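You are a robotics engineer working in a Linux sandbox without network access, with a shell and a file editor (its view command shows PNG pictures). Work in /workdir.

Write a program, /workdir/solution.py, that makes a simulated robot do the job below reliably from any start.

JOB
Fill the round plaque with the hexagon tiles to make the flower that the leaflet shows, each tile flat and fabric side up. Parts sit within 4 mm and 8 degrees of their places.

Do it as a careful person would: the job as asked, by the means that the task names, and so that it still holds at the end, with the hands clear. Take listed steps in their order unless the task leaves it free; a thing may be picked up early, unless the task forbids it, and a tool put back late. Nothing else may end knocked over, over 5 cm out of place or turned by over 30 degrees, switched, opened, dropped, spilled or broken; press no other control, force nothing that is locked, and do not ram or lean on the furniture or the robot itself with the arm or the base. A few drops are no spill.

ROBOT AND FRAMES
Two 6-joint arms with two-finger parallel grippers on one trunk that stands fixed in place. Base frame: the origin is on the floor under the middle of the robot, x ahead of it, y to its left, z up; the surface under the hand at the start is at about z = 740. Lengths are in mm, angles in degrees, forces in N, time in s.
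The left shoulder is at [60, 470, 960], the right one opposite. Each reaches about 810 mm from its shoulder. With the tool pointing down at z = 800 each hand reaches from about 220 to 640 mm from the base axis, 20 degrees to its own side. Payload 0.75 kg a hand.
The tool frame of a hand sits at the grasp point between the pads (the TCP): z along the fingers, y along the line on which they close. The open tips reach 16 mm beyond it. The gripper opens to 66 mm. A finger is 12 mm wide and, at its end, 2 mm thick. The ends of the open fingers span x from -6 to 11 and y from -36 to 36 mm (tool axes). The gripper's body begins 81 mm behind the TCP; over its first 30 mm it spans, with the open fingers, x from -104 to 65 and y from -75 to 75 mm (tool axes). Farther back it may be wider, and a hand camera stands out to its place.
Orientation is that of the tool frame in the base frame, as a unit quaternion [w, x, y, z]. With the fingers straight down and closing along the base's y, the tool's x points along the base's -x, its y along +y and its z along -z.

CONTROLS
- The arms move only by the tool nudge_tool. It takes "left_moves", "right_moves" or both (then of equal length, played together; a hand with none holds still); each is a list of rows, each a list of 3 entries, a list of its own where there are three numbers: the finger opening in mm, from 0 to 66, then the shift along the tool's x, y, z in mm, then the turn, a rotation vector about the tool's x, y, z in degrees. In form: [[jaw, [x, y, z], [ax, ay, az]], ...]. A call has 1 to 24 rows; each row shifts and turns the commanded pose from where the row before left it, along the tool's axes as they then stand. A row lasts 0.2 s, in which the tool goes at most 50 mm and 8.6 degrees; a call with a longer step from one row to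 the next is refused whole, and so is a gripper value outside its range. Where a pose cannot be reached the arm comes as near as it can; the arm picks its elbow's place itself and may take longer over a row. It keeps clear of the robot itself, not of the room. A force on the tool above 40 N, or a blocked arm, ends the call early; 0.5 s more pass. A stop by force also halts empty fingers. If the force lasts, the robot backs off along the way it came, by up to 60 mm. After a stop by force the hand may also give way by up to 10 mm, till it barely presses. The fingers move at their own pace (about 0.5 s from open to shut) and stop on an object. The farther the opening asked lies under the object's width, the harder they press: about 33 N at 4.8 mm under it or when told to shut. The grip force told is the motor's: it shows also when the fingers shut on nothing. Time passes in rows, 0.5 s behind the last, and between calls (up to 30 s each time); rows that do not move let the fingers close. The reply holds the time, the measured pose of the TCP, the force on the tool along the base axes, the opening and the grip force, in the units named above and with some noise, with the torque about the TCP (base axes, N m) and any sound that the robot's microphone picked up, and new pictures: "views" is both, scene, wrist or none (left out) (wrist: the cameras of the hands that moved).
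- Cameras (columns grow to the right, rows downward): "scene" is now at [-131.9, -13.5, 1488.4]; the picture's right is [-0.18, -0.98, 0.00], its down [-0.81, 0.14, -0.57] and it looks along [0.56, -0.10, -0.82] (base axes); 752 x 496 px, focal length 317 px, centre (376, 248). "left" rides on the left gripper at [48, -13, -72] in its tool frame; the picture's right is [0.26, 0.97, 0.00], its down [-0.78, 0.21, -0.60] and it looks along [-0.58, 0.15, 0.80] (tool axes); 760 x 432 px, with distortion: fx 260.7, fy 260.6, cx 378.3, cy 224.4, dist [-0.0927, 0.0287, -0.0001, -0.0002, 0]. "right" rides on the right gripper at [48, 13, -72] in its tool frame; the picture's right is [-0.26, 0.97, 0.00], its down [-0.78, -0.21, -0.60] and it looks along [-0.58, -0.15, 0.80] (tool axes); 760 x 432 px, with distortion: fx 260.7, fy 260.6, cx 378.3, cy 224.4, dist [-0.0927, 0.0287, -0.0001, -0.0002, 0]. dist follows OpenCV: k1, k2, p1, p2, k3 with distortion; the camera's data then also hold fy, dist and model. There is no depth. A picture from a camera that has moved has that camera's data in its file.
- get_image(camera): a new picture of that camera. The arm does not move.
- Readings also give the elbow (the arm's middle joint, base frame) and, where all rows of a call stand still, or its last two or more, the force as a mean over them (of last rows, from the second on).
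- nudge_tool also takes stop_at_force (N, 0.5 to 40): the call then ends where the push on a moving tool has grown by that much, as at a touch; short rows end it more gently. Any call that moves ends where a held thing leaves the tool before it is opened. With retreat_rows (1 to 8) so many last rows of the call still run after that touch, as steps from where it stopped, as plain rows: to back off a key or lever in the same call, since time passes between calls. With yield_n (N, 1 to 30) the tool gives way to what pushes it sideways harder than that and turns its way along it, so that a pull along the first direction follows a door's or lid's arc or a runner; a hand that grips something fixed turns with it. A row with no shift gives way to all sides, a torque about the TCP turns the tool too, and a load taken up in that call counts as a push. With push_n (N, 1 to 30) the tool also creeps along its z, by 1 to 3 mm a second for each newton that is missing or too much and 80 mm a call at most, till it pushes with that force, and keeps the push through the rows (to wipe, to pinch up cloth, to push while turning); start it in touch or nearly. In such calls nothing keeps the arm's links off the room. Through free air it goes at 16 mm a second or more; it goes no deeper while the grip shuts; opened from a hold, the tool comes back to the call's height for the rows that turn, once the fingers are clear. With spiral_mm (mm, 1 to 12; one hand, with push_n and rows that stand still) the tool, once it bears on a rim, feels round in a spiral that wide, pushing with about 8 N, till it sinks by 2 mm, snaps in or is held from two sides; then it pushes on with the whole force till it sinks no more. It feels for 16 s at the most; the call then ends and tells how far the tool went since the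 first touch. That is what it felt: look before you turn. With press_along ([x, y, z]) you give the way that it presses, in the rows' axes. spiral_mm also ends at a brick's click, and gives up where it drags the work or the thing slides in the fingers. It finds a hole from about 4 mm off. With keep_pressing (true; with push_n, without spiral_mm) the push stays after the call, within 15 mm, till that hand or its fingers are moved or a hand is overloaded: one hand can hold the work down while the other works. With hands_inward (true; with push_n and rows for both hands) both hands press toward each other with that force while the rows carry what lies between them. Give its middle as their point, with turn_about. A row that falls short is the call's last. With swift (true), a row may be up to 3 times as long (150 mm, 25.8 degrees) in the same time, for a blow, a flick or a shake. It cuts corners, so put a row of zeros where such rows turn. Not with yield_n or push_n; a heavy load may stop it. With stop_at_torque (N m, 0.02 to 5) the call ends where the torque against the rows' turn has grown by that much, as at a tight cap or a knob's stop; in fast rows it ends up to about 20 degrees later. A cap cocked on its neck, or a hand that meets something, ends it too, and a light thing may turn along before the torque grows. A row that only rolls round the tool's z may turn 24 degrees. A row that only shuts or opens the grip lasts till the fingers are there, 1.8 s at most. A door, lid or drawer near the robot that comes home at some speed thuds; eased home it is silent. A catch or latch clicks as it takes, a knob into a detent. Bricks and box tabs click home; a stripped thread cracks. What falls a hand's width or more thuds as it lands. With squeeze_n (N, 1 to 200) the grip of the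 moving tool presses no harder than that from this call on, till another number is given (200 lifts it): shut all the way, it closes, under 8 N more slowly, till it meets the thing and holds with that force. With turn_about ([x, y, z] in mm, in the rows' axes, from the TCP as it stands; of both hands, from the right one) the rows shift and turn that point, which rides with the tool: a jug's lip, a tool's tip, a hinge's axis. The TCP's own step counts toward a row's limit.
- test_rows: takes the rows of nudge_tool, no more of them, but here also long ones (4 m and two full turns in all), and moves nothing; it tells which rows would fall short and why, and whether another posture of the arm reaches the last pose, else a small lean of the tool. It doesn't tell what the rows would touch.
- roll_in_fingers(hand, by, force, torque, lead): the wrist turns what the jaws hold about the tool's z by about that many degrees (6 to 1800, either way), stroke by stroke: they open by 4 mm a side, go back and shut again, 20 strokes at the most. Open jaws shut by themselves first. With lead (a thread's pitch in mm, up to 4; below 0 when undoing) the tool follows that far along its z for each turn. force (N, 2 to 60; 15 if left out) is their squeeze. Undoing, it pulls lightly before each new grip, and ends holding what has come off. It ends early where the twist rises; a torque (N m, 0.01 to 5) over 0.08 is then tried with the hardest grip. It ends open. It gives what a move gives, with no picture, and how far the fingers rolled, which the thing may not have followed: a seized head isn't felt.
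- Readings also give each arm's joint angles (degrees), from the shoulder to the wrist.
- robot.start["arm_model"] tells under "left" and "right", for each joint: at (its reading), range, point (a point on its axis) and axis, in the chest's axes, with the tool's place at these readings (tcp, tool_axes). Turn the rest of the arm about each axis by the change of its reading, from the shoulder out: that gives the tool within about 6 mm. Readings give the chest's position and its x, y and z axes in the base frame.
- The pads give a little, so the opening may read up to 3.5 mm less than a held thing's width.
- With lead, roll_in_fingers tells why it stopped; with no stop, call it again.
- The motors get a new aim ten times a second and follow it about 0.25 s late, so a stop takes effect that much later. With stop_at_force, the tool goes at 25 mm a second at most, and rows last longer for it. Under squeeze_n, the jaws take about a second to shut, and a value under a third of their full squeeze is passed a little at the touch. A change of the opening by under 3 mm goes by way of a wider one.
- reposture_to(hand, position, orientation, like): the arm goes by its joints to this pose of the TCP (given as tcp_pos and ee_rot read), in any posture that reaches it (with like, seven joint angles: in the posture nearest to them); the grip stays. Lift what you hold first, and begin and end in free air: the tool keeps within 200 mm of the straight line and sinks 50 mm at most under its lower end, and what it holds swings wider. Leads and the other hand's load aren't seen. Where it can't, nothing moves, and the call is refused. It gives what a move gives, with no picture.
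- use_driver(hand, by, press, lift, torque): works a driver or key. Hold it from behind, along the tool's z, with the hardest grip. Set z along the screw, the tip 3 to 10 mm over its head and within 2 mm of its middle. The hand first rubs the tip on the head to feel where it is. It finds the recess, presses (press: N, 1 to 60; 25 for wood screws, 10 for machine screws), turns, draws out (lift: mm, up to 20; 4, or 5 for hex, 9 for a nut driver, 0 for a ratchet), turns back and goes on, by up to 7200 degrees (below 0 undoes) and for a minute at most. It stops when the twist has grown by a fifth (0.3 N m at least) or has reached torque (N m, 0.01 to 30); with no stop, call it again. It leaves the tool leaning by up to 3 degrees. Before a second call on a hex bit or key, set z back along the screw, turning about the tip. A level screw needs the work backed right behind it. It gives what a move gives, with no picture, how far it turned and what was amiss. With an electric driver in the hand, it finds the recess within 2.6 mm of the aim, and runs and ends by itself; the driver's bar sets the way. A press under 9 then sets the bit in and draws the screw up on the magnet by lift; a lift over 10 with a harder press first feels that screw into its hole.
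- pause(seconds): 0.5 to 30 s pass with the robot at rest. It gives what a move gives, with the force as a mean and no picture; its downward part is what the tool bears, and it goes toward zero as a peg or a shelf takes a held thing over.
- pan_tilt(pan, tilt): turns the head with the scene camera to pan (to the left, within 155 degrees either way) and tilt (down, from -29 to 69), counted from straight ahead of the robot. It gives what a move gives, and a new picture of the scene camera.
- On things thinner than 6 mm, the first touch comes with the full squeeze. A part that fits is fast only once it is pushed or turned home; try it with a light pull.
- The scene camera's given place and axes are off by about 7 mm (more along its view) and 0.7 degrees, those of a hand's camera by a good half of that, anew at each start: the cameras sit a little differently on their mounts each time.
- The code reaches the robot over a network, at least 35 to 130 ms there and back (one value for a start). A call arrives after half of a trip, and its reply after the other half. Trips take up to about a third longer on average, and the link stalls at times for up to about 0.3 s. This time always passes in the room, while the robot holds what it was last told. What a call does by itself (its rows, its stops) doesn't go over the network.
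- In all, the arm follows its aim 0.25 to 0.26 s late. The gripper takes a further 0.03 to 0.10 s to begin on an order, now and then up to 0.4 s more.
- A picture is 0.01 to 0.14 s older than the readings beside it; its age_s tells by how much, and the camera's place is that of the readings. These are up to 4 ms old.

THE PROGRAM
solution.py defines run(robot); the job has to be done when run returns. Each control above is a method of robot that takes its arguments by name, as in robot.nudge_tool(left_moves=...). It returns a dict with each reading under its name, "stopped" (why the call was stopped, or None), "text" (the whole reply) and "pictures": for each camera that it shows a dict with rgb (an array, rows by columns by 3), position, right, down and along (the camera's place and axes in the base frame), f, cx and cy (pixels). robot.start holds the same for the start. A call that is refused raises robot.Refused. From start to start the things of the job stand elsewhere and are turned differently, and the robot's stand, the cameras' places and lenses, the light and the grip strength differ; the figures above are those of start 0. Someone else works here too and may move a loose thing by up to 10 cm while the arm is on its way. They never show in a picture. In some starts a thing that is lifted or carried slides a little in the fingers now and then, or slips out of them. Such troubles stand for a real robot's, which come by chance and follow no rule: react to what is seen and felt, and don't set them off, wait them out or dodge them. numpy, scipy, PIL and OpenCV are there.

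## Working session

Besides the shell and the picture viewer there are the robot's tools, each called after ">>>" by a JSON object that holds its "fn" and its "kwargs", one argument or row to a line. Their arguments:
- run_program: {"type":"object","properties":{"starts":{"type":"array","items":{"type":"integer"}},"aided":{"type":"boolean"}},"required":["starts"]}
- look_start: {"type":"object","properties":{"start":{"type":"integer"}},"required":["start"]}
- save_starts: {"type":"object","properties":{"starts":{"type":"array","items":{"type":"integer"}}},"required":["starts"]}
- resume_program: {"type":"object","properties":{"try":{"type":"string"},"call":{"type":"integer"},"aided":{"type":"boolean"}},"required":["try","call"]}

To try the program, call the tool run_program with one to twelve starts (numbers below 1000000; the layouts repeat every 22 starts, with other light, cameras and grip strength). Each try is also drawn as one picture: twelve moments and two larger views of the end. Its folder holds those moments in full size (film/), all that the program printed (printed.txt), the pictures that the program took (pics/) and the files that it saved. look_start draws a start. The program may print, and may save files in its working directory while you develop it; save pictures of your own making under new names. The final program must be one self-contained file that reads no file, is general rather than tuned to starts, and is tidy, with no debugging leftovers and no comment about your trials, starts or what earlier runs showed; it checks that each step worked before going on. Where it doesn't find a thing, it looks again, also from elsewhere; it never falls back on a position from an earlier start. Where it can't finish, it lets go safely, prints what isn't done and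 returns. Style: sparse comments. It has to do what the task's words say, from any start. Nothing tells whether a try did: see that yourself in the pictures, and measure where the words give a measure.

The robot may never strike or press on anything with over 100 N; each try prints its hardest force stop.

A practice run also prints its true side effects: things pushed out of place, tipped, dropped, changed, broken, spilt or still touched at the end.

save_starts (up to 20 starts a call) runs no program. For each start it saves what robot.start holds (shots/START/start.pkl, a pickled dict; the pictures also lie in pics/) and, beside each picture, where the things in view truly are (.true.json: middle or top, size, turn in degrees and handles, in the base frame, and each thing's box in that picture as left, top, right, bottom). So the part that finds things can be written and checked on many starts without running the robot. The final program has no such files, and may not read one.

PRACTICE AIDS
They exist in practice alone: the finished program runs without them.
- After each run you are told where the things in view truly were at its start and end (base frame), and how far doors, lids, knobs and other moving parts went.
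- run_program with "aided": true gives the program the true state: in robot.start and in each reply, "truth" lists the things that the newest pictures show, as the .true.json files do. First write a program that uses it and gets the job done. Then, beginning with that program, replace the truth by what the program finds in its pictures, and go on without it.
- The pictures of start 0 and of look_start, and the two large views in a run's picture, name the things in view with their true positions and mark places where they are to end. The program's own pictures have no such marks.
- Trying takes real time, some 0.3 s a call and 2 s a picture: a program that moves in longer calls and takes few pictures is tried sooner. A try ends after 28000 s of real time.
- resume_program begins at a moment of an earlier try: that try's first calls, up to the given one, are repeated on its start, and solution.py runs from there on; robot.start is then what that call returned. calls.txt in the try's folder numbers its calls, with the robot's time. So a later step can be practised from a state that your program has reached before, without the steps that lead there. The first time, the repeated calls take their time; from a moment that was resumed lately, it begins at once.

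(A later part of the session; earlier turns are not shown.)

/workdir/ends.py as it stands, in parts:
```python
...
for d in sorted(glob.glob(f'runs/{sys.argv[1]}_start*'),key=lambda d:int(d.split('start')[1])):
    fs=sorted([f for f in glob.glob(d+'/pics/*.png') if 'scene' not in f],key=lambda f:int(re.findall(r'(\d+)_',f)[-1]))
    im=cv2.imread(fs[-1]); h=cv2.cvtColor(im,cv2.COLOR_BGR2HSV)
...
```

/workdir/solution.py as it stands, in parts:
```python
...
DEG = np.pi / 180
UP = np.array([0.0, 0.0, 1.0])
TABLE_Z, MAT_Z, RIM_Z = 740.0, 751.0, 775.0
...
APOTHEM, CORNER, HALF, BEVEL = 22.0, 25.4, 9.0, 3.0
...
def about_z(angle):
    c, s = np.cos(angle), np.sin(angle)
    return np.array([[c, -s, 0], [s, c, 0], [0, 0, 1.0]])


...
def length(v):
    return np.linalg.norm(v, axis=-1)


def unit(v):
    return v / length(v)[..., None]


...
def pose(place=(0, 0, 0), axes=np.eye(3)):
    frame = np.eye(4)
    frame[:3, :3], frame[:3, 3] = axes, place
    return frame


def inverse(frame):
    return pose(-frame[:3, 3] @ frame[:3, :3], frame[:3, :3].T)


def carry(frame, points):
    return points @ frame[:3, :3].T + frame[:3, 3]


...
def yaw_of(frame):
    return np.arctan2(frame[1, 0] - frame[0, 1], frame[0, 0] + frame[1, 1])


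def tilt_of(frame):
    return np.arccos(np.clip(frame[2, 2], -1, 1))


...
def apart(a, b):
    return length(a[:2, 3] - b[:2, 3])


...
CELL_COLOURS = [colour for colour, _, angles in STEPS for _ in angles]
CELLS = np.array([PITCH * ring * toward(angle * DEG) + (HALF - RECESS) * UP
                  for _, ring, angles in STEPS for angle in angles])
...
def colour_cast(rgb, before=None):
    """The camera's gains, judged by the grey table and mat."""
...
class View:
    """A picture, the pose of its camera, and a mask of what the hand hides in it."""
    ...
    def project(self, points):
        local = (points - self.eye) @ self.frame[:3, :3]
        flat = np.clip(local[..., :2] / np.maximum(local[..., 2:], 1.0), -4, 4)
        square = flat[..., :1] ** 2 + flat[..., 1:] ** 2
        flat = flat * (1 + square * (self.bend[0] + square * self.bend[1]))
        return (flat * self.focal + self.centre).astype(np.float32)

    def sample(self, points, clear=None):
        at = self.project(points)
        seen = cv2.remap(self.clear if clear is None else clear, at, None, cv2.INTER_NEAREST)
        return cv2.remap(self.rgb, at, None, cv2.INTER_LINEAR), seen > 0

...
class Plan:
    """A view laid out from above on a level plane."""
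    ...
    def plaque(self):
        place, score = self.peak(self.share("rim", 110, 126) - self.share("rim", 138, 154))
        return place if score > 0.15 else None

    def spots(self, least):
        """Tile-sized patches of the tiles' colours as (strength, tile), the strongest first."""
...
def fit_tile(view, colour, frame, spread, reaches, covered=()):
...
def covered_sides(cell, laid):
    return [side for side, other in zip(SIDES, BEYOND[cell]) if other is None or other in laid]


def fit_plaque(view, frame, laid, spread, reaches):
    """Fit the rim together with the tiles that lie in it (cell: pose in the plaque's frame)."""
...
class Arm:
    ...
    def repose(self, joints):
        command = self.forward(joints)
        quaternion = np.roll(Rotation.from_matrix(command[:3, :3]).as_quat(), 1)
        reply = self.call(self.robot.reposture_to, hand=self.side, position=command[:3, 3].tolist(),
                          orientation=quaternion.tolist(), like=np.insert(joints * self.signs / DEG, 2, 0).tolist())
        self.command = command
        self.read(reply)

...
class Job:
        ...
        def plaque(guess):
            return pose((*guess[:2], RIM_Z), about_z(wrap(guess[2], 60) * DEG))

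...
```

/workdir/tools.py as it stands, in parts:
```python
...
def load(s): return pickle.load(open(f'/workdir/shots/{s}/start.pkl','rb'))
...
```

>>> {"fn": "run_program", "kwargs": {
  "starts": [306,307,308,311,312,313,314,315,316,317,318,319]
}}

```text
start 306: the program ran to its end; ended at 1021 s after 625 calls; force stops 0; side effects: none; picture: runs/033_start306/film.png
truly, at the start (base frame, mm): hexagon tile middle [586.0, 323.0, 760.0], turned 71.0 degrees; hexagon tile middle [351.0, -216.0, 749.0], turned 22.0 degrees; hexagon tile middle [421.0, 390.0, 756.0], turned 87.0 degrees; hexagon tile middle [753.0, -328.0, 755.0], turned 169.0 degrees; hexagon tile middle [401.0, -358.0, 758.0], turned 55.0 degrees; hexagon tile middle [670.0, -309.0, 760.0], turned 8.0 degrees; hexagon tile middle [703.0, 140.0, 760.0], turned 151.0 degrees; hexagon tile middle [709.0, 243.0, 760.0], turned 30.0 degrees; hexagon tile middle [540.0, 399.0, 755.0], turned 71.0 degrees; hexagon tile middle [472.0, -230.0, 760.0], turned -67.0 degrees; hexagon tile middle [595.0, -248.0, 760.0], turned -153.0 degrees; hexagon tile middle [360.0, 299.0, 749.0], turned 78.0 degrees; hexagon tile middle [691.0, 356.0, 760.0], turned 98.0 degrees; hexagon tile middle [501.0, 305.0, 760.0], turned 41.0 degrees; hexagon tile middle [364.0, 112.0, 749.0], turned -127.0 degrees; hexagon tile middle [456.0, -443.0, 760.0], turned -98.0 degrees
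truly, at the end (base frame, mm): hexagon tile middle [525.0, 28.0, 776.0], turned 31.0 degrees; hexagon tile middle [527.0, -152.0, 776.0], turned -29.0 degrees; hexagon tile middle [448.0, -18.0, 776.0], turned 31.0 degrees; hexagon tile middle [605.0, -106.0, 776.0], turned -89.0 degrees; hexagon tile middle [603.0, -16.0, 776.0], turned 91.0 degrees; hexagon tile middle [449.0, -108.0, 776.0], turned 31.0 degrees; hexagon tile middle [566.0, -128.0, 776.0], turned 31.0 degrees; hexagon tile middle [448.0, -63.0, 776.0], turned 31.0 degrees; hexagon tile middle [564.0, 6.0, 776.0], turned -29.0 degrees; hexagon tile middle [488.0, -130.0, 776.0], turned -29.0 degrees; hexagon tile middle [604.0, -61.0, 776.0], turned -149.0 degrees; hexagon tile middle [486.0, 5.0, 776.0], turned 91.0 degrees; hexagon tile middle [485.0, -40.0, 776.0], turned 31.0 degrees; hexagon tile middle [566.0, -38.0, 776.0], turned 31.0 degrees; hexagon tile middle [525.0, -107.0, 776.0], turned -149.0 degrees; hexagon tile middle [566.0, -84.0, 776.0], turned -29.0 degrees
Looking again: a pink tile is not seen to sit flat in its place.

start 307: the program ran to its end; ended at 952 s after 613 calls; force stops 0; side effects: none; picture: runs/033_start307/film.png
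truly, at the start (base frame, mm): hexagon tile middle [656.0, 397.0, 755.0], turned -42.0 degrees; hexagon tile middle [516.0, -392.0, 760.0], turned -175.0 degrees; hexagon tile middle [554.0, 389.0, 757.0], turned -97.0 degrees; hexagon tile middle [709.0, -284.0, 760.0], turned -84.0 degrees; hexagon tile middle [438.0, -356.0, 760.0], turned 97.0 degrees; hexagon tile middle [451.0, -453.0, 760.0], turned 1.0 degrees; hexagon tile middle [725.0, 248.0, 760.0], turned -136.0 degrees; hexagon tile middle [459.0, 294.0, 760.0], turned -30.0 degrees; hexagon tile middle [430.0, 389.0, 757.0], turned 107.0 degrees; hexagon tile middle [486.0, -277.0, 760.0], turned 127.0 degrees; hexagon tile middle [664.0, -495.0, 755.0], turned 40.0 degrees; hexagon tile middle [383.0, 153.0, 749.0], turned -117.0 degrees; hexagon tile middle [504.0, 139.0, 760.0], turned -19.0 degrees; hexagon tile middle [622.0, 129.0, 760.0], turned -113.0 degrees; hexagon tile middle [367.0, 243.0, 749.0], turned 14.0 degrees; hexagon tile middle [634.0, -416.0, 760.0], turned 168.0 degrees
truly, at the end (base frame, mm): hexagon tile middle [531.0, 31.0, 776.0], turned -150.0 degrees; hexagon tile middle [609.0, -104.0, 776.0], turned -90.0 degrees; hexagon tile middle [454.0, -14.0, 776.0], turned 150.0 degrees; hexagon tile middle [531.0, -149.0, 776.0], turned -30.0 degrees; hexagon tile middle [610.0, -14.0, 776.0], turned 150.0 degrees; hexagon tile middle [453.0, -104.0, 776.0], turned 90.0 degrees; hexagon tile middle [492.0, -126.0, 776.0], turned -150.0 degrees; hexagon tile middle [492.0, 9.0, 776.0], turned -30.0 degrees; hexagon tile middle [571.0, 8.0, 776.0], turned 30.0 degrees; hexagon tile middle [609.0, -59.0, 776.0], turned 91.0 degrees; hexagon tile middle [571.0, -126.0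, 776.0], turned 150.0 degrees; hexagon tile middle [453.0, -59.0, 776.0], turned -90.0 degrees; hexagon tile middle [492.0, -36.0, 776.0], turned -30.0 degrees; hexagon tile middle [530.0, -104.0, 776.0], turned 150.0 degrees; hexagon tile middle [572.0, -36.0, 776.0], turned 30.0 degrees; hexagon tile middle [493.0, -81.0, 776.0], turned -90.0 degrees

start 308: the program ran to its end; ended at 989 s after 627 calls; force stops 0; side effects: none; picture: runs/033_start308/film.png
truly, at the start (base frame, mm): hexagon tile middle [531.0, 323.0, 760.0], turned -34.0 degrees; hexagon tile middle [725.0, -437.0, 760.0], turned -144.0 degrees; hexagon tile middle [699.0, 327.0, 760.0], turned -169.0 degrees; hexagon tile middle [762.0, -327.0, 749.0], turned -55.0 degrees; hexagon tile middle [705.0, -229.0, 760.0], turned 77.0 degrees; hexagon tile middle [480.0, -430.0, 760.0], turned 82.0 degrees; hexagon tile middle [689.0, 220.0, 760.0], turned 25.0 degrees; hexagon tile middle [448.0, 309.0, 760.0], turned -41.0 degrees; hexagon tile middle [604.0, 326.0, 760.0], turned 178.0 degrees; hexagon tile middle [372.0, -240.0, 749.0], turned -149.0 degrees; hexagon tile middle [613.0, -325.0, 760.0], turned -50.0 degrees; hexagon tile middle [351.0, 141.0, 749.0], turned 62.0 degrees; hexagon tile middle [357.0, 49.0, 749.0], turned 137.0 degrees; hexagon tile middle [364.0, 338.0, 749.0], turned 65.0 degrees; hexagon tile middle [357.0, 224.0, 749.0], turned -142.0 degrees; hexagon tile middle [654.0, -497.0, 755.0], turned 2.0 degrees
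truly, at the end (base frame, mm): hexagon tile middle [451.0, -105.0, 776.0], turned -30.0 degrees; hexagon tile middle [607.0, -105.0, 776.0], turned -90.0 degrees; hexagon tile middle [451.0, -14.0, 776.0], turned 150.0 degrees; hexagon tile middle [529.0, 31.0, 776.0], turned 30.0 degrees; hexagon tile middle [529.0, -150.0, 776.0], turned 90.0 degrees; hexagon tile middle [607.0, -15.0, 776.0], turned 150.0 degrees; hexagon tile middle [451.0, -60.0, 776.0], turned -30.0 degrees; hexagon tile middle [568.0, 8.0, 776.0], turned -30.0 degrees; hexagon tile middle [490.0, 8.0, 776.0], turned 150.0 degrees; hexagon tile middle [490.0, -127.0, 776.0], turned -90.0 degrees; hexagon tile middle [568.0, -127.0, 776.0], turned -30.0 degrees; hexagon tile middle [607.0, -60.0, 776.0], turned 30.0 degrees; hexagon tile middle [528.0, -106.0, 776.0], turned 90.0 degrees; hexagon tile middle [569.0, -37.0, 776.0], turned 90.0 degrees; hexagon tile middle [489.0, -38.0, 776.0], turned -150.0 degrees; hexagon tile middle [568.0, -83.0, 776.0], turned -150.0 degrees
Looking again: the blue tile is not where it was.

start 311: the program ran to its end; ended at 982 s after 661 calls; force stops 0; side effects: none; picture: runs/033_start311/film.png
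truly, at the start (base frame, mm): hexagon tile middle [453.0, 215.0, 760.0], turned -119.0 degrees; hexagon tile middle [610.0, -239.0, 760.0], turned -41.0 degrees; hexagon tile middle [367.0, 223.0, 749.0], turned -8.0 degrees; hexagon tile middle [741.0, -380.0, 759.0], turned 46.0 degrees; hexagon tile middle [371.0, -374.0, 749.0], turned -144.0 degrees; hexagon tile middle [509.0, -446.0, 760.0], turned 77.0 degrees; hexagon tile middle [608.0, 176.0, 760.0], turned 25.0 degrees; hexagon tile middle [758.0, 302.0, 755.0], turned -91.0 degrees; hexagon tile middle [677.0, 384.0, 759.0], turned -71.0 degrees; hexagon tile middle [430.0, -303.0, 760.0], turned -89.0 degrees; hexagon tile middle [455.0, -232.0, 760.0], turned -140.0 degrees; hexagon tile middle [608.0, 319.0, 760.0], turned -175.0 degrees; hexagon tile middle [410.0, 390.0, 757.0], turned -73.0 degrees; hexagon tile middle [409.0, 314.0, 760.0], turned -163.0 degrees; hexagon tile middle [551.0, 393.0, 756.0], turned 158.0 degrees; hexagon tile middle [634.0, -434.0, 760.0], turned -54.0 degrees
truly, at the end (base frame, mm): hexagon tile middle [451.0, -16.0, 776.0], turned -90.0 degrees; hexagon tile middle [451.0, -106.0, 776.0], turned -30.0 degrees; hexagon tile middle [528.0, 30.0, 776.0], turned 30.0 degrees; hexagon tile middle [607.0, -105.0, 776.0], turned 90.0 degrees; hexagon tile middle [529.0, -150.0, 776.0], turned -150.0 degrees; hexagon tile middle [606.0, -15.0, 776.0], turned -149.0 degrees; hexagon tile middle [489.0, 7.0, 776.0], turned 30.0 degrees; hexagon tile middle [568.0, -128.0, 776.0], turned 150.0 degrees; hexagon tile middle [567.0, 7.0, 776.0], turned -150.0 degrees; hexagon tile middle [607.0, -60.0, 776.0], turned -89.0 degrees; hexagon tile middle [490.0, -128.0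, 776.0], turned -90.0 degrees; hexagon tile middle [451.0, -60.0, 776.0], turned -150.0 degrees; hexagon tile middle [490.0, -38.0, 776.0], turned -150.0 degrees; hexagon tile middle [567.0, -38.0, 776.0], turned -150.0 degrees; hexagon tile middle [528.0, -106.0, 776.0], turned 30.0 degrees; hexagon tile middle [489.0, -84.0, 776.0], turned 30.0 degrees
Looking again: the green tile is not where it was.

start 312: the program ran to its end; ended at 889 s after 590 calls; force stops 0; side effects: none; picture: runs/033_start312/film.png
truly, at the start (base frame, mm): hexagon tile middle [685.0, 275.0, 760.0], turned 111.0 degrees; hexagon tile middle [572.0, -439.0, 760.0], turned 121.0 degrees; hexagon tile middle [534.0, 131.0, 760.0], turned -22.0 degrees; hexagon tile middle [475.0, -280.0, 760.0], turned -1.0 degrees; hexagon tile middle [410.0, -265.0, 760.0], turned 14.0 degrees; hexagon tile middle [655.0, -497.0, 755.0], turned -8.0 degrees; hexagon tile middle [455.0, 205.0, 760.0], turned -150.0 degrees; hexagon tile middle [472.0, 398.0, 755.0], turned -160.0 degrees; hexagon tile middle [605.0, 367.0, 760.0], turned 12.0 degrees; hexagon tile middle [368.0, -346.0, 749.0], turned -50.0 degrees; hexagon tile middle [445.0, -391.0, 760.0], turned 166.0 degrees; hexagon tile middle [372.0, 82.0, 749.0], turned -78.0 degrees; hexagon tile middle [532.0, 310.0, 760.0], turned -74.0 degrees; hexagon tile middle [368.0, 176.0, 749.0], turned 168.0 degrees; hexagon tile middle [386.0, 364.0, 755.0], turned 13.0 degrees; hexagon tile middle [646.0, -421.0, 760.0], turned 16.0 degrees
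truly, at the end (base frame, mm): hexagon tile middle [447.0, -18.0, 776.0], turned 90.0 degrees; hexagon tile middle [447.0, -108.0, 776.0], turned -150.0 degrees; hexagon tile middle [525.0, 27.0, 776.0], turned -30.0 degrees; hexagon tile middle [603.0, -19.0, 776.0], turned -30.0 degrees; hexagon tile middle [525.0, -153.0, 776.0], turned -30.0 degrees; hexagon tile middle [603.0, -108.0, 776.0], turned 90.0 degrees; hexagon tile middle [486.0, 4.0, 776.0], turned -150.0 degrees; hexagon tile middle [447.0, -63.0, 776.0], turned 90.0 degrees; hexagon tile middle [563.0, 4.0, 776.0], turned -30.0 degrees; hexagon tile middle [602.0, -65.0, 776.0], turned -30.0 degrees; hexagon tile middle [486.0, -131.0, 776.0], turned -30.0 degrees; hexagon tile middle [564.0, -131.0, 776.0], turned -90.0 degrees; hexagon tile middle [565.0, -41.0, 776.0], turned -90.0 degrees; hexagon tile middle [524.0, -108.0, 776.0], turned 150.0 degrees; hexagon tile middle [485.0, -40.0, 776.0], turned -90.0 degrees; hexagon tile middle [486.0, -86.0, 776.0], turned 89.0 degrees

start 313: the program ran to its end; ended at 971 s after 612 calls; force stops 0; side effects: none; picture: runs/033_start313/film.png
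truly, at the start (base frame, mm): hexagon tile middle [356.0, 206.0, 749.0], turned -52.0 degrees; hexagon tile middle [701.0, -426.0, 760.0], turned 34.0 degrees; hexagon tile middle [735.0, 232.0, 760.0], turned -144.0 degrees; hexagon tile middle [524.0, -226.0, 760.0], turned 104.0 degrees; hexagon tile middle [355.0, -320.0, 749.0], turned 161.0 degrees; hexagon tile middle [465.0, -475.0, 760.0], turned 13.0 degrees; hexagon tile middle [361.0, -20.0, 749.0], turned -47.0 degrees; hexagon tile middle [652.0, 139.0, 760.0], turned -29.0 degrees; hexagon tile middle [642.0, 322.0, 760.0], turned 21.0 degrees; hexagon tile middle [361.0, -246.0, 749.0], turned -173.0 degrees; hexagon tile middle [746.0, -345.0, 757.0], turned 50.0 degrees; hexagon tile middle [499.0, 411.0, 749.0], turned 67.0 degrees; hexagon tile middle [371.0, 72.0, 749.0], turned 170.0 degrees; hexagon tile middle [452.0, 187.0, 760.0], turned 24.0 degrees; hexagon tile middle [355.0, -93.0, 749.0], turned -91.0 degrees; hexagon tile middle [544.0, -414.0, 760.0], turned -69.0 degrees
truly, at the end (base frame, mm): hexagon tile middle [526.0, 29.0, 776.0], turned -30.0 degrees; hexagon tile middle [604.0, -16.0, 776.0], turned 150.0 degrees; hexagon tile middle [448.0, -106.0, 776.0], turned 150.0 degrees; hexagon tile middle [604.0, -106.0, 776.0], turned 90.0 degrees; hexagon tile middle [448.0, -16.0, 776.0], turned 150.0 degrees; hexagon tile middle [526.0, -151.0, 776.0], turned 150.0 degrees; hexagon tile middle [565.0, -129.0, 776.0], turned -150.0 degrees; hexagon tile middle [565.0, 6.0, 776.0], turned -30.0 degrees; hexagon tile middle [487.0, 6.0, 776.0], turned 30.0 degrees; hexagon tile middle [487.0, -129.0, 776.0], turned -150.0 degrees; hexagon tile middle [604.0, -61.0, 776.0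], turned 90.0 degrees; hexagon tile middle [448.0, -61.0, 776.0], turned -30.0 degrees; hexagon tile middle [565.0, -37.0, 776.0], turned -150.0 degrees; hexagon tile middle [487.0, -38.0, 776.0], turned 30.0 degrees; hexagon tile middle [526.0, -106.0, 776.0], turned -28.0 degrees; hexagon tile middle [527.0, -16.0, 776.0], turned 30.0 degrees
Looking again: the green tile is not where it was.

start 314: the program ran to its end; ended at 952 s after 615 calls; force stops 0; side effects: none; picture: runs/033_start314/film.png
truly, at the start (base frame, mm): hexagon tile middle [472.0, 453.0, 754.0], turned 170.0 degrees; hexagon tile middle [610.0, -189.0, 760.0], turned -41.0 degrees; hexagon tile middle [364.0, 309.0, 749.0], turned 86.0 degrees; hexagon tile middle [733.0, -306.0, 760.0], turned -164.0 degrees; hexagon tile middle [392.0, -262.0, 756.0], turned -106.0 degrees; hexagon tile middle [616.0, -342.0, 760.0], turned 16.0 degrees; hexagon tile middle [349.0, 227.0, 749.0], turned 11.0 degrees; hexagon tile middle [564.0, 269.0, 760.0], turned -109.0 degrees; hexagon tile middle [702.0, 365.0, 760.0], turned -89.0 degrees; hexagon tile middle [351.0, -146.0, 749.0], turned -55.0 degrees; hexagon tile middle [689.0, -217.0, 760.0], turned 59.0 degrees; hexagon tile middle [537.0, 353.0, 760.0], turned 80.0 degrees; hexagon tile middle [358.0, 153.0, 749.0], turned 68.0 degrees; hexagon tile middle [703.0, 294.0, 760.0], turned -9.0 degrees; hexagon tile middle [361.0, 381.0, 749.0], turned 46.0 degrees; hexagon tile middle [434.0, -359.0, 760.0], turned -155.0 degrees
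truly, at the end (base frame, mm): hexagon tile middle [607.0, 34.0, 776.0], turned -30.0 degrees; hexagon tile middle [451.0, -56.0, 776.0], turned -30.0 degrees; hexagon tile middle [451.0, 34.0, 776.0], turned 90.0 degrees; hexagon tile middle [529.0, -101.0, 776.0], turned -150.0 degrees; hexagon tile middle [607.0, -56.0, 776.0], turned -150.0 degrees; hexagon tile middle [529.0, 79.0, 776.0], turned 90.0 degrees; hexagon tile middle [490.0, 56.0, 776.0], turned -30.0 degrees; hexagon tile middle [568.0, 56.0, 776.0], turned -90.0 degrees; hexagon tile middle [490.0, -79.0, 776.0], turned -90.0 degrees; hexagon tile middle [568.0, -79.0, 776.0], turned -90.0 degrees; hexagon tile middle [607.0, -11.0, 776.0], turned 90.0 degrees; hexagon tile middle [451.0, -11.0, 776.0], turned 90.0 degrees; hexagon tile middle [489.0, 11.0, 776.0], turned 90.0 degrees; hexagon tile middle [567.0, 12.0, 776.0], turned -30.0 degrees; hexagon tile middle [529.0, -57.0, 776.0], turned 31.0 degrees; hexagon tile middle [569.0, -34.0, 776.0], turned -90.0 degrees
Looking again: a pink tile is not seen to sit flat in its place.

start 315: the program ran to its end; ended at 954 s after 623 calls; force stops 0; side effects: none; picture: runs/033_start315/film.png
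truly, at the start (base frame, mm): hexagon tile middle [595.0, 446.0, 755.0], turned -38.0 degrees; hexagon tile middle [680.0, -194.0, 760.0], turned 74.0 degrees; hexagon tile middle [362.0, 332.0, 749.0], turned -81.0 degrees; hexagon tile middle [676.0, -409.0, 760.0], turned -8.0 degrees; hexagon tile middle [387.0, -287.0, 755.0], turned -132.0 degrees; hexagon tile middle [478.0, -407.0, 760.0], turned -94.0 degrees; hexagon tile middle [392.0, 197.0, 756.0], turned 28.0 degrees; hexagon tile middle [685.0, 236.0, 760.0], turned -103.0 degrees; hexagon tile middle [613.0, 322.0, 760.0], turned 128.0 degrees; hexagon tile middle [451.0, -192.0, 760.0], turned -86.0 degrees; hexagon tile middle [551.0, -419.0, 760.0], turned -11.0 degrees; hexagon tile middle [705.0, 376.0, 760.0], turned -29.0 degrees; hexagon tile middle [520.0, 434.0, 759.0], turned 8.0 degrees; hexagon tile middle [450.0, 311.0, 760.0], turned 101.0 degrees; hexagon tile middle [526.0, 278.0, 760.0], turned 172.0 degrees; hexagon tile middle [375.0, -214.0, 749.0], turned 82.0 degrees
truly, at the end (base frame, mm): hexagon tile middle [525.0, 77.0, 776.0], turned -150.0 degrees; hexagon tile middle [524.0, -103.0, 776.0], turned 90.0 degrees; hexagon tile middle [602.0, 32.0, 776.0], turned -90.0 degrees; hexagon tile middle [447.0, -58.0, 776.0], turned 90.0 degrees; hexagon tile middle [603.0, -58.0, 776.0], turned -150.0 degrees; hexagon tile middle [447.0, 32.0, 776.0], turned 30.0 degrees; hexagon tile middle [447.0, -14.0, 776.0], turned 90.0 degrees; hexagon tile middle [485.0, 54.0, 776.0], turned -90.0 degrees; hexagon tile middle [485.0, -81.0, 776.0], turned 151.0 degrees; hexagon tile middle [563.0, -81.0, 776.0], turned -90.0 degrees; hexagon tile middle [602.0, -13.0, 776.0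], turned 90.0 degrees; hexagon tile middle [563.0, 54.0, 776.0], turned -30.0 degrees; hexagon tile middle [523.0, -58.0, 776.0], turned -89.0 degrees; hexagon tile middle [484.0, 9.0, 776.0], turned 90.0 degrees; hexagon tile middle [564.0, 11.0, 776.0], turned -150.0 degrees; hexagon tile middle [485.0, -36.0, 776.0], turned 29.0 degrees
Looking again: the left arm cannot reach.

start 316: the program ran to its end; ended at 992 s after 623 calls; force stops 0; side effects: none; picture: runs/033_start316/film.png
truly, at the start (base frame, mm): hexagon tile middle [525.0, 392.0, 756.0], turned -166.0 degrees; hexagon tile middle [610.0, -239.0, 760.0], turned -41.0 degrees; hexagon tile middle [548.0, 294.0, 760.0], turned 173.0 degrees; hexagon tile middle [641.0, -350.0, 760.0], turned -44.0 degrees; hexagon tile middle [517.0, -441.0, 760.0], turned 35.0 degrees; hexagon tile middle [386.0, -221.0, 755.0], turned 13.0 degrees; hexagon tile middle [591.0, 135.0, 760.0], turned -151.0 degrees; hexagon tile middle [701.0, 174.0, 760.0], turned -155.0 degrees; hexagon tile middle [446.0, 408.0, 749.0], turned -68.0 degrees; hexagon tile middle [364.0, -40.0, 749.0], turned 17.0 degrees; hexagon tile middle [711.0, -212.0, 760.0], turned 175.0 degrees; hexagon tile middle [369.0, -138.0, 749.0], turned 115.0 degrees; hexagon tile middle [396.0, 315.0, 756.0], turned 43.0 degrees; hexagon tile middle [393.0, 140.0, 756.0], turned 14.0 degrees; hexagon tile middle [475.0, 289.0, 760.0], turned -106.0 degrees; hexagon tile middle [687.0, -441.0, 760.0], turned 90.0 degrees
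truly, at the end (base frame, mm): hexagon tile middle [598.0, 12.0, 776.0], turned 90.0 degrees; hexagon tile middle [443.0, 13.0, 776.0], turned -30.0 degrees; hexagon tile middle [521.0, 57.0, 776.0], turned -151.0 degrees; hexagon tile middle [442.0, -77.0, 776.0], turned -30.0 degrees; hexagon tile middle [598.0, -78.0, 776.0], turned 150.0 degrees; hexagon tile middle [520.0, -123.0, 776.0], turned -30.0 degrees; hexagon tile middle [442.0, -32.0, 776.0], turned -150.0 degrees; hexagon tile middle [481.0, -100.0, 776.0], turned 150.0 degrees; hexagon tile middle [559.0, 35.0, 776.0], turned -150.0 degrees; hexagon tile middle [482.0, 35.0, 776.0], turned -90.0 degrees; hexagon tile middle [559.0, -101.0, 776.0], turned -150.0 degrees; hexagon tile middle [598.0, -33.0, 776.0], turned 89.0 degrees; hexagon tile middle [480.0, -9.0, 776.0], turned 90.0 degrees; hexagon tile middle [519.0, -79.0, 776.0], turned 90.0 degrees; hexagon tile middle [560.0, -9.0, 776.0], turned -90.0 degrees; hexagon tile middle [520.0, 13.0, 776.0], turned -152.0 degrees

start 317: the program ran to its end; ended at 965 s after 618 calls; force stops 0; side effects: none; picture: runs/033_start317/film.png
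truly, at the start (base frame, mm): hexagon tile middle [706.0, 192.0, 760.0], turned -15.0 degrees; hexagon tile middle [752.0, -426.0, 756.0], turned -37.0 degrees; hexagon tile middle [583.0, 171.0, 760.0], turned 58.0 degrees; hexagon tile middle [453.0, -452.0, 760.0], turned 73.0 degrees; hexagon tile middle [450.0, -375.0, 760.0], turned -74.0 degrees; hexagon tile middle [525.0, -421.0, 760.0], turned 163.0 degrees; hexagon tile middle [731.0, 279.0, 760.0], turned 6.0 degrees; hexagon tile middle [360.0, 181.0, 749.0], turned -159.0 degrees; hexagon tile middle [468.0, 349.0, 755.0], turned -92.0 degrees; hexagon tile middle [451.0, -292.0, 760.0], turned -86.0 degrees; hexagon tile middle [359.0, -163.0, 749.0], turned 68.0 degrees; hexagon tile middle [392.0, 93.0, 755.0], turned -71.0 degrees; hexagon tile middle [633.0, 306.0, 760.0], turned 3.0 degrees; hexagon tile middle [390.0, 266.0, 755.0], turned -85.0 degrees; hexagon tile middle [512.0, 90.0, 760.0], turned -102.0 degrees; hexagon tile middle [661.0, -458.0, 760.0], turned -164.0 degrees
truly, at the end (base frame, mm): hexagon tile middle [464.0, -54.0, 776.0], turned -30.0 degrees; hexagon tile middle [541.0, -189.0, 776.0], turned -30.0 degrees; hexagon tile middle [542.0, -9.0, 776.0], turned 90.0 degrees; hexagon tile middle [463.0, -144.0, 776.0], turned 150.0 degrees; hexagon tile middle [620.0, -54.0, 776.0], turned 30.0 degrees; hexagon tile middle [619.0, -145.0, 776.0], turned -90.0 degrees; hexagon tile middle [503.0, -32.0, 776.0], turned -30.0 degrees; hexagon tile middle [581.0, -32.0, 776.0], turned -150.0 degrees; hexagon tile middle [464.0, -98.0, 776.0], turned 90.0 degrees; hexagon tile middle [620.0, -100.0, 776.0], turned -90.0 degrees; hexagon tile middle [502.0, -167.0,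 776.0], turned 90.0 degrees; hexagon tile middle [580.0, -167.0, 776.0], turned -30.0 degrees; hexagon tile middle [582.0, -77.0, 776.0], turned -90.0 degrees; hexagon tile middle [502.0, -76.0, 776.0], turned -30.0 degrees; hexagon tile middle [540.0, -145.0, 776.0], turned -150.0 degrees; hexagon tile middle [582.0, -122.0, 776.0], turned -90.0 degrees

start 318: the program ran to its end; ended at 839 s after 542 calls; force stops 0; side effects: none; picture: runs/033_start318/film.png
truly, at the start (base frame, mm): hexagon tile middle [722.0, 270.0, 760.0], turned 58.0 degrees; hexagon tile middle [500.0, -298.0, 760.0], turned 73.0 degrees; hexagon tile middle [643.0, 258.0, 760.0], turned 107.0 degrees; hexagon tile middle [699.0, -166.0, 760.0], turned 93.0 degrees; hexagon tile middle [351.0, -64.0, 749.0], turned -32.0 degrees; hexagon tile middle [580.0, -400.0, 760.0], turned -74.0 degrees; hexagon tile middle [701.0, 411.0, 760.0], turned 60.0 degrees; hexagon tile middle [361.0, 133.0, 749.0], turned -43.0 degrees; hexagon tile middle [409.0, 241.0, 760.0], turned -149.0 degrees; hexagon tile middle [534.0, -200.0, 760.0], turned -92.0 degrees; hexagon tile middle [628.0, -218.0, 760.0], turned -23.0 degrees; hexagon tile middle [555.0, 275.0, 760.0], turned -108.0 degrees; hexagon tile middle [489.0, 351.0, 760.0], turned -22.0 degrees; hexagon tile middle [356.0, 368.0, 749.0], turned 169.0 degrees; hexagon tile middle [596.0, 448.0, 755.0], turned -35.0 degrees; hexagon tile middle [706.0, -358.0, 760.0], turned 110.0 degrees
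truly, at the end (base frame, mm): hexagon tile middle [445.0, -60.0, 776.0], turned 30.0 degrees; hexagon tile middle [522.0, 75.0, 776.0], turned 90.0 degrees; hexagon tile middle [600.0, 30.0, 776.0], turned 90.0 degrees; hexagon tile middle [523.0, -105.0, 776.0], turned 150.0 degrees; hexagon tile middle [601.0, -60.0, 776.0], turned -90.0 degrees; hexagon tile middle [444.0, 30.0, 776.0], turned 30.0 degrees; hexagon tile middle [445.0, -16.0, 776.0], turned 30.0 degrees; hexagon tile middle [561.0, 53.0, 776.0], turned -30.0 degrees; hexagon tile middle [484.0, -83.0, 776.0], turned -150.0 degrees; hexagon tile middle [562.0, -83.0, 776.0], turned -90.0 degrees; hexagon tile middle [600.0, -15.0, 776.0], turned -30.0 degrees; hexagon tile middle [483.0, 52.0, 776.0], turned -150.0 degrees; hexagon tile middle [483.0, 8.0, 776.0], turned -30.0 degrees; hexagon tile middle [522.0, -61.0, 776.0], turned 150.0 degrees; hexagon tile middle [561.0, 8.0, 776.0], turned -89.0 degrees; hexagon tile middle [562.0, -38.0, 776.0], turned 150.0 degrees
Looking again: a pink tile is not seen to sit flat in its place.
Looking again: a pink tile is not seen to sit flat in its place.

start 319: the program ran to its end; ended at 960 s after 636 calls; force stops 0; side effects: none; picture: runs/033_start319/film.png
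truly, at the start (base frame, mm): hexagon tile middle [592.0, 405.0, 749.0], turned 161.0 degrees; hexagon tile middle [369.0, -302.0, 749.0], turned 105.0 degrees; hexagon tile middle [357.0, 94.0, 749.0], turned 126.0 degrees; hexagon tile middle [528.0, -263.0, 760.0], turned -108.0 degrees; hexagon tile middle [707.0, -419.0, 760.0], turned -85.0 degrees; hexagon tile middle [511.0, -476.0, 760.0], turned 92.0 degrees; hexagon tile middle [665.0, 142.0, 760.0], turned 152.0 degrees; hexagon tile middle [542.0, 224.0, 760.0], turned 14.0 degrees; hexagon tile middle [456.0, 221.0, 760.0], turned -72.0 degrees; hexagon tile middle [613.0, -285.0, 760.0], turned 162.0 degrees; hexagon tile middle [625.0, -442.0, 760.0], turned -56.0 degrees; hexagon tile middle [352.0, 215.0, 749.0], turned -178.0 degrees; hexagon tile middle [726.0, 325.0, 760.0], turned -14.0 degrees; hexagon tile middle [478.0, 327.0, 760.0], turned 121.0 degrees; hexagon tile middle [704.0, 241.0, 760.0], turned -79.0 degrees; hexagon tile middle [704.0, -338.0, 760.0], turned -69.0 degrees
truly, at the end (base frame, mm): hexagon tile middle [448.0, -15.0, 776.0], turned 90.0 degrees; hexagon tile middle [526.0, -150.0, 776.0], turned 90.0 degrees; hexagon tile middle [448.0, -105.0, 776.0], turned 150.0 degrees; hexagon tile middle [526.0, 30.0, 776.0], turned -150.0 degrees; hexagon tile middle [604.0, -15.0, 776.0], turned 30.0 degrees; hexagon tile middle [604.0, -105.0, 776.0], turned -150.0 degrees; hexagon tile middle [565.0, -128.0, 776.0], turned 90.0 degrees; hexagon tile middle [487.0, 8.0, 776.0], turned 30.0 degrees; hexagon tile middle [565.0, 8.0, 776.0], turned -30.0 degrees; hexagon tile middle [487.0, -128.0, 776.0], turned -150.0 degrees; hexagon tile middle [604.0, -60.0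, 776.0], turned 31.0 degrees; hexagon tile middle [448.0, -60.0, 776.0], turned -150.0 degrees; hexagon tile middle [486.0, -37.0, 776.0], turned -30.0 degrees; hexagon tile middle [565.0, -36.0, 776.0], turned 90.0 degrees; hexagon tile middle [527.0, -106.0, 776.0], turned -89.0 degrees; hexagon tile middle [487.0, -83.0, 776.0], turned -29.0 degrees
Looking again: the tile has turned in the fingers.
```

```bash
cd /workdir && cat > t29.py <<'E'
import glob,json,re,cv2,numpy as np
from solution import *
ims=[]
for d in sorted(glob.glob('runs/033_start*')):
    fs=sorted(glob.glob(d+'/pics/*.png'),key=lambda f:int(re.findall(r'(\d+)_',f)[-1]))
    def view(f):
        p=json.load(open(f[:-3]+'json')); p['rgb']=cv2.imread(f)[...,::-1].copy()
        return View(p,pose(p['position'],np.c_[p['right'],p['down'],p['along']]),colour_cast(p['rgb'])),p
    sc=[f for f in fs if 'scene' in f][1]; first=Plan(view(sc)[0],RIM_Z-4).plaque()
    res={c:[] for c in (15,16,17,18)}
    laid={c:pose(CELLS[c]) for c in range(19)}
    for k,f in enumerate([f for f in fs if 'scene' not in f][-3:]):
        v,p=view(f)
        mid=[t for s,t in Plan(v,783.).spots(.2) if t.colour=='yellow' and apart(t.frame,pose(first))<110]
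        if not mid: continue
        pl=max((fit_plaque(v,pose((*mid[0].frame[:2,3],RIM_Z),about_z(a*DEG)),laid,(20,20,20,6,6,8),(25,15,8,4,2,2)) for a in (-8,0,8)),key=lambda x:x.hits)
        for c in res:
            t=fit_tile(v,CELL_COLOURS[c],pl.frame@laid[c],(3,3,3,3,3,4),(10,6,3,2),covered_sides(c,laid))
            s=inverse(pl.frame@laid[c])@t.frame
            if t.share>.45: res[c].append([*s[:3,3],yaw_of(s)/DEG,tilt_of(s)/DEG])
        if k==0:
            c=v.project(pl.frame[:3,3]+10*UP); im=cv2.warpAffine(p['rgb'][...,::-1],np.float32([[.85,0,175-.85*c[0]],[0,.85,175-.85*c[1]]]),(350,350))
            cv2.putText(im,d.split('start')[1],(5,22),0,.7,(255,255,255),2); ims.append(im)
    m={c:np.median(r,0) for c,r in res.items() if r}
    print(d[-3:],'plaque at start',first[:2].round(),*[f'| {c}: {length(x[:2]):.1f}mm z{x[2]:+.1f} {abs(x[3]):.0f}/{x[4]:.0f}deg' for c,x in m.items()])
while len(ims)%4: ims.append(ims[0]*0)
cv2.imwrite('tmp/c.png',np.vstack([np.hstack(ims[i:i+4]) for i in range(0,len(ims),4)]))
E
python t29.py; cmp solution.py runs/033_start319/solution.py && echo same; grep -il "thud" runs/033_*/calls.txt
```

```text
306 plaque at start [522. -45.] | 15: 0.3mm z-0.5 0/0deg | 16: 0.6mm z+0.3 1/2deg | 17: 1.0mm z+2.5 0/1deg | 18: 1.3mm z-1.1 0/1deg
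307 plaque at start [543. -51.] | 15: 1.3mm z+1.8 1/2deg | 16: 0.7mm z-0.2 0/2deg | 17: 2.0mm z-1.1 1/1deg | 18: 0.2mm z-0.8 0/2deg
308 plaque at start [522. -45.] | 15: 0.8mm z+0.1 0/0deg | 16: 1.2mm z-1.0 0/1deg | 17: 0.5mm z-0.0 0/1deg | 18: 2.0mm z-0.8 0/1deg
311 plaque at start [552. -39.] | 15: 0.8mm z+0.2 1/2deg | 16: 0.9mm z-0.2 0/1deg | 17: 1.6mm z+1.4 3/6deg | 18: 0.5mm z-1.5 0/2deg
312 plaque at start [531. -48.] | 15: 0.5mm z+0.0 1/2deg | 16: 0.9mm z+0.2 0/0deg | 17: 2.2mm z+4.4 2/3deg | 18: 1.4mm z-0.4 0/2deg
313 plaque at start [540. -42.] | 15: 1.6mm z+2.8 1/2deg | 16: 0.5mm z+0.5 2/2deg | 17: 1.0mm z-1.4 1/1deg | 18: 1.4mm z-1.1 0/2deg
314 plaque at start [549.   9.] | 15: 0.2mm z+0.5 0/1deg | 16: 0.8mm z+1.0 0/2deg | 17: 1.4mm z-0.2 1/1deg | 18: 0.6mm z-2.2 0/1deg
315 plaque at start [513.   0.] | 15: 0.7mm z-0.0 1/1deg | 16: 0.8mm z+1.8 1/3deg | 17: 1.7mm z-0.6 1/1deg | 18: 0.3mm z-0.8 0/1deg
316 plaque at start [534. -54.] | 15: 1.1mm z+2.8 2/2deg | 16: 1.3mm z+4.8 0/2deg | 17: 0.8mm z+1.5 0/1deg | 18: 1.0mm z-1.6 0/2deg
317 plaque at start [ 540. -102.] | 15: 1.8mm z+4.2 0/4deg | 16: 1.4mm z+3.1 2/1deg | 17: 1.2mm z+0.7 2/3deg | 18: 2.2mm z-1.1 1/1deg
318 plaque at start [558.   3.] | 15: 0.6mm z+0.4 1/2deg | 16: 0.9mm z+2.2 1/1deg | 17: 1.6mm z+4.8 0/3deg | 18: 0.5mm z-1.0 0/1deg
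319 plaque at start [537. -63.] | 15: 0.6mm z-0.4 0/1deg | 16: 0.4mm z+0.4 1/0deg | 17: 0.2mm z+0.4 0/2deg | 18: 0.2mm z-1.4 0/1deg
same
```

View /workdir/tmp/c.png

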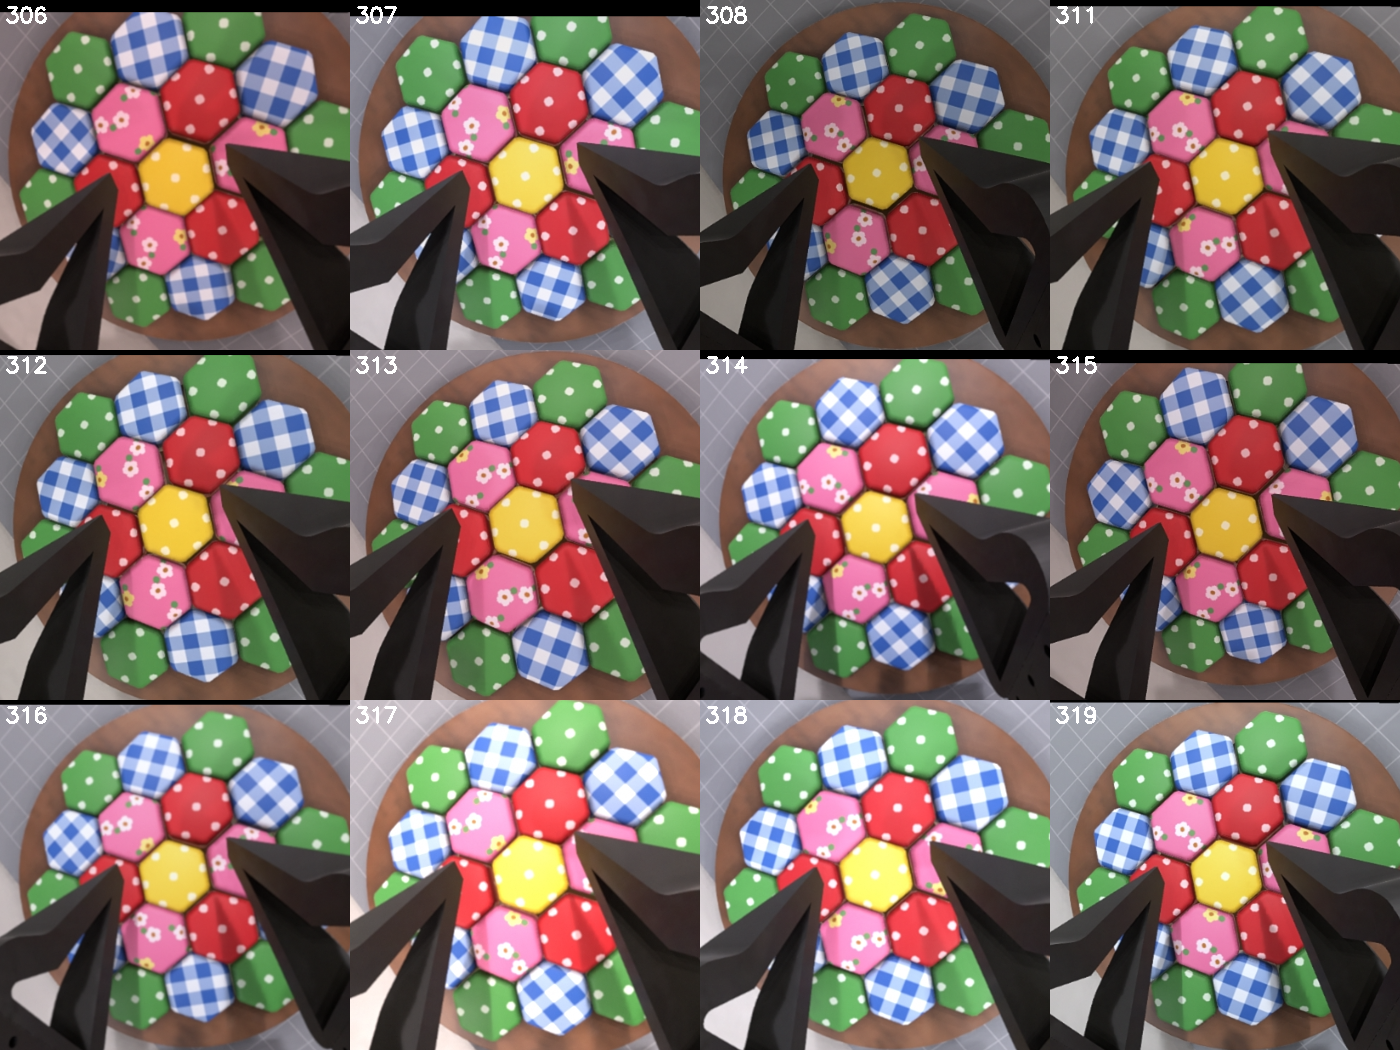

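```bash
cd /workdir && cat > t30.py <<'E'
import glob,json,re,cv2,numpy as np,itertools
from solution import *
g=np.arange(-17,17.1,.5); G=np.stack(np.broadcast_arrays(g[:,None],g,0.),-1); disc=length(G)<17
for d in sorted(glob.glob('runs/033_start*')):
    fs=sorted(glob.glob(d+'/pics/*.png'),key=lambda f:int(re.findall(r'(\d+)_',f)[-1]))
    def view(f):
        p=json.load(open(f[:-3]+'json')); p['rgb']=cv2.imread(f)[...,::-1].copy()
        return View(p,pose(p['position'],np.c_[p['right'],p['down'],p['along']]),colour_cast(p['rgb']))
    first=Plan(view([f for f in fs if 'scene' in f][1]),RIM_Z-4).plaque()
    laid={c:pose(CELLS[c]) for c in range(19)}; V=[]
    for f in [f for f in fs if 'scene' not in f][-3:]:
        v=view(f); mid=[t for s,t in Plan(v,783.).spots(.2) if t.colour=='yellow' and apart(t.frame,pose(first))<110]
        if mid: V.append((v,max((fit_plaque(v,pose((*mid[0].frame[:2,3],RIM_Z),about_z(a*DEG)),laid,(20,20,20,6,6,8),(25,15,8,4,2,2)) for a in (-8,0,8)),key=lambda x:x.hits).frame))
    H={c:[] for c in range(12,19)}; hs=np.arange(-8,10,.25)
    for (a,A),(b,B) in itertools.combinations(V,2):
        h={}
        for c in H:
            if length(unit(carry(inverse(A),a.eye)-CELLS[c])-unit(carry(inverse(B),b.eye)-CELLS[c]))<.25: continue
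            sc=[]
            for z in hs:
                P=G+CELLS[c]+(HALF+z)*UP; x,y=a.sample(carry(A,P))[0],b.sample(carry(B,P))[0]
                m=disc&(cv2.erode(np.uint8((x.max(-1)>85)&(y.max(-1)>85)),np.ones((7,7)))>0)
                hp=lambda u:(lambda w:w-cv2.GaussianBlur(w*m,(0,0),10)/(cv2.GaussianBlur(np.float32(m),(0,0),10)+1e-6))(np.float32(u.min(-1)/(u.max(-1)+1)))
                sc.append(np.corrcoef(hp(x)[m],hp(y)[m])[0,1] if m.sum()>700 else 0)
            if max(sc)>.6: h[c]=hs[np.argmax(sc)]
        reds=[h[c] for c in (12,13,14) if c in h]
        for c in h:
            if reds: H[c].append(h[c]-np.mean(reds))
    print(d[-3:],'height over the red tiles:',*[f'{c}:{np.mean(H[c]):+.1f}' if H[c] else f'{c}:n/a' for c in range(15,19)])
E
python t30.py
```

```text
306 height over the red tiles: 15:+0.0 16:-0.2 17:-0.1 18:-0.2
307 height over the red tiles: 15:+0.0 16:-0.2 17:+0.0 18:-0.1
308 height over the red tiles: 15:-0.1 16:+0.0 17:+0.2 18:-0.1
311 height over the red tiles: 15:+0.1 16:+0.3 17:-0.1 18:+0.1
312 height over the red tiles: 15:-0.0 16:+0.1 17:-0.1 18:-0.0
313 height over the red tiles: 15:+0.0 16:-0.1 17:+0.2 18:+0.2
314 height over the red tiles: 15:+0.4 16:+0.2 17:+0.2 18:+0.2
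315 height over the red tiles: 15:+0.0 16:+0.2 17:+3.5 18:-0.1
316 height over the red tiles: 15:+0.1 16:+0.0 17:+0.0 18:+0.0
317 height over the red tiles: 15:+0.1 16:+0.0 17:-0.5 18:-0.1
318 height over the red tiles: 15:+0.4 16:+0.6 17:-0.2 18:+0.2
319 height over the red tiles: 15:+0.3 16:+0.1 17:+0.7 18:+0.2
```

```bash
cd /workdir && sed -e "s/033_start\*/033_start315/" -e "s/            if max(sc)>.6: h\[c\]=hs\[np.argmax(sc)\]/            if c==17: print('pair',hs[np.argmax(sc)],round(max(sc),2),m.sum(),disc.sum())\n            if max(sc)>.6: h[c]=hs[np.argmax(sc)]/" t30.py > t31.py; cat >> t31.py <<'E'
ims=[]
for v,A in V:
    c=v.project(carry(A,CELLS[17]+HALF*UP)); ims.append(cv2.warpAffine(np.uint8(np.clip(v.rgb[...,::-1],0,255)),np.float32([[2.4,0,210-2.4*c[0]],[0,2.4,210-2.4*c[1]]]),(420,420)))
cv2.imwrite('tmp/d.png',np.hstack(ims))
E
python t31.py
```

```text
pair 4.25 0.6 770 3613
315 height over the red tiles: 15:+0.0 16:+0.2 17:+3.5 18:-0.1
```

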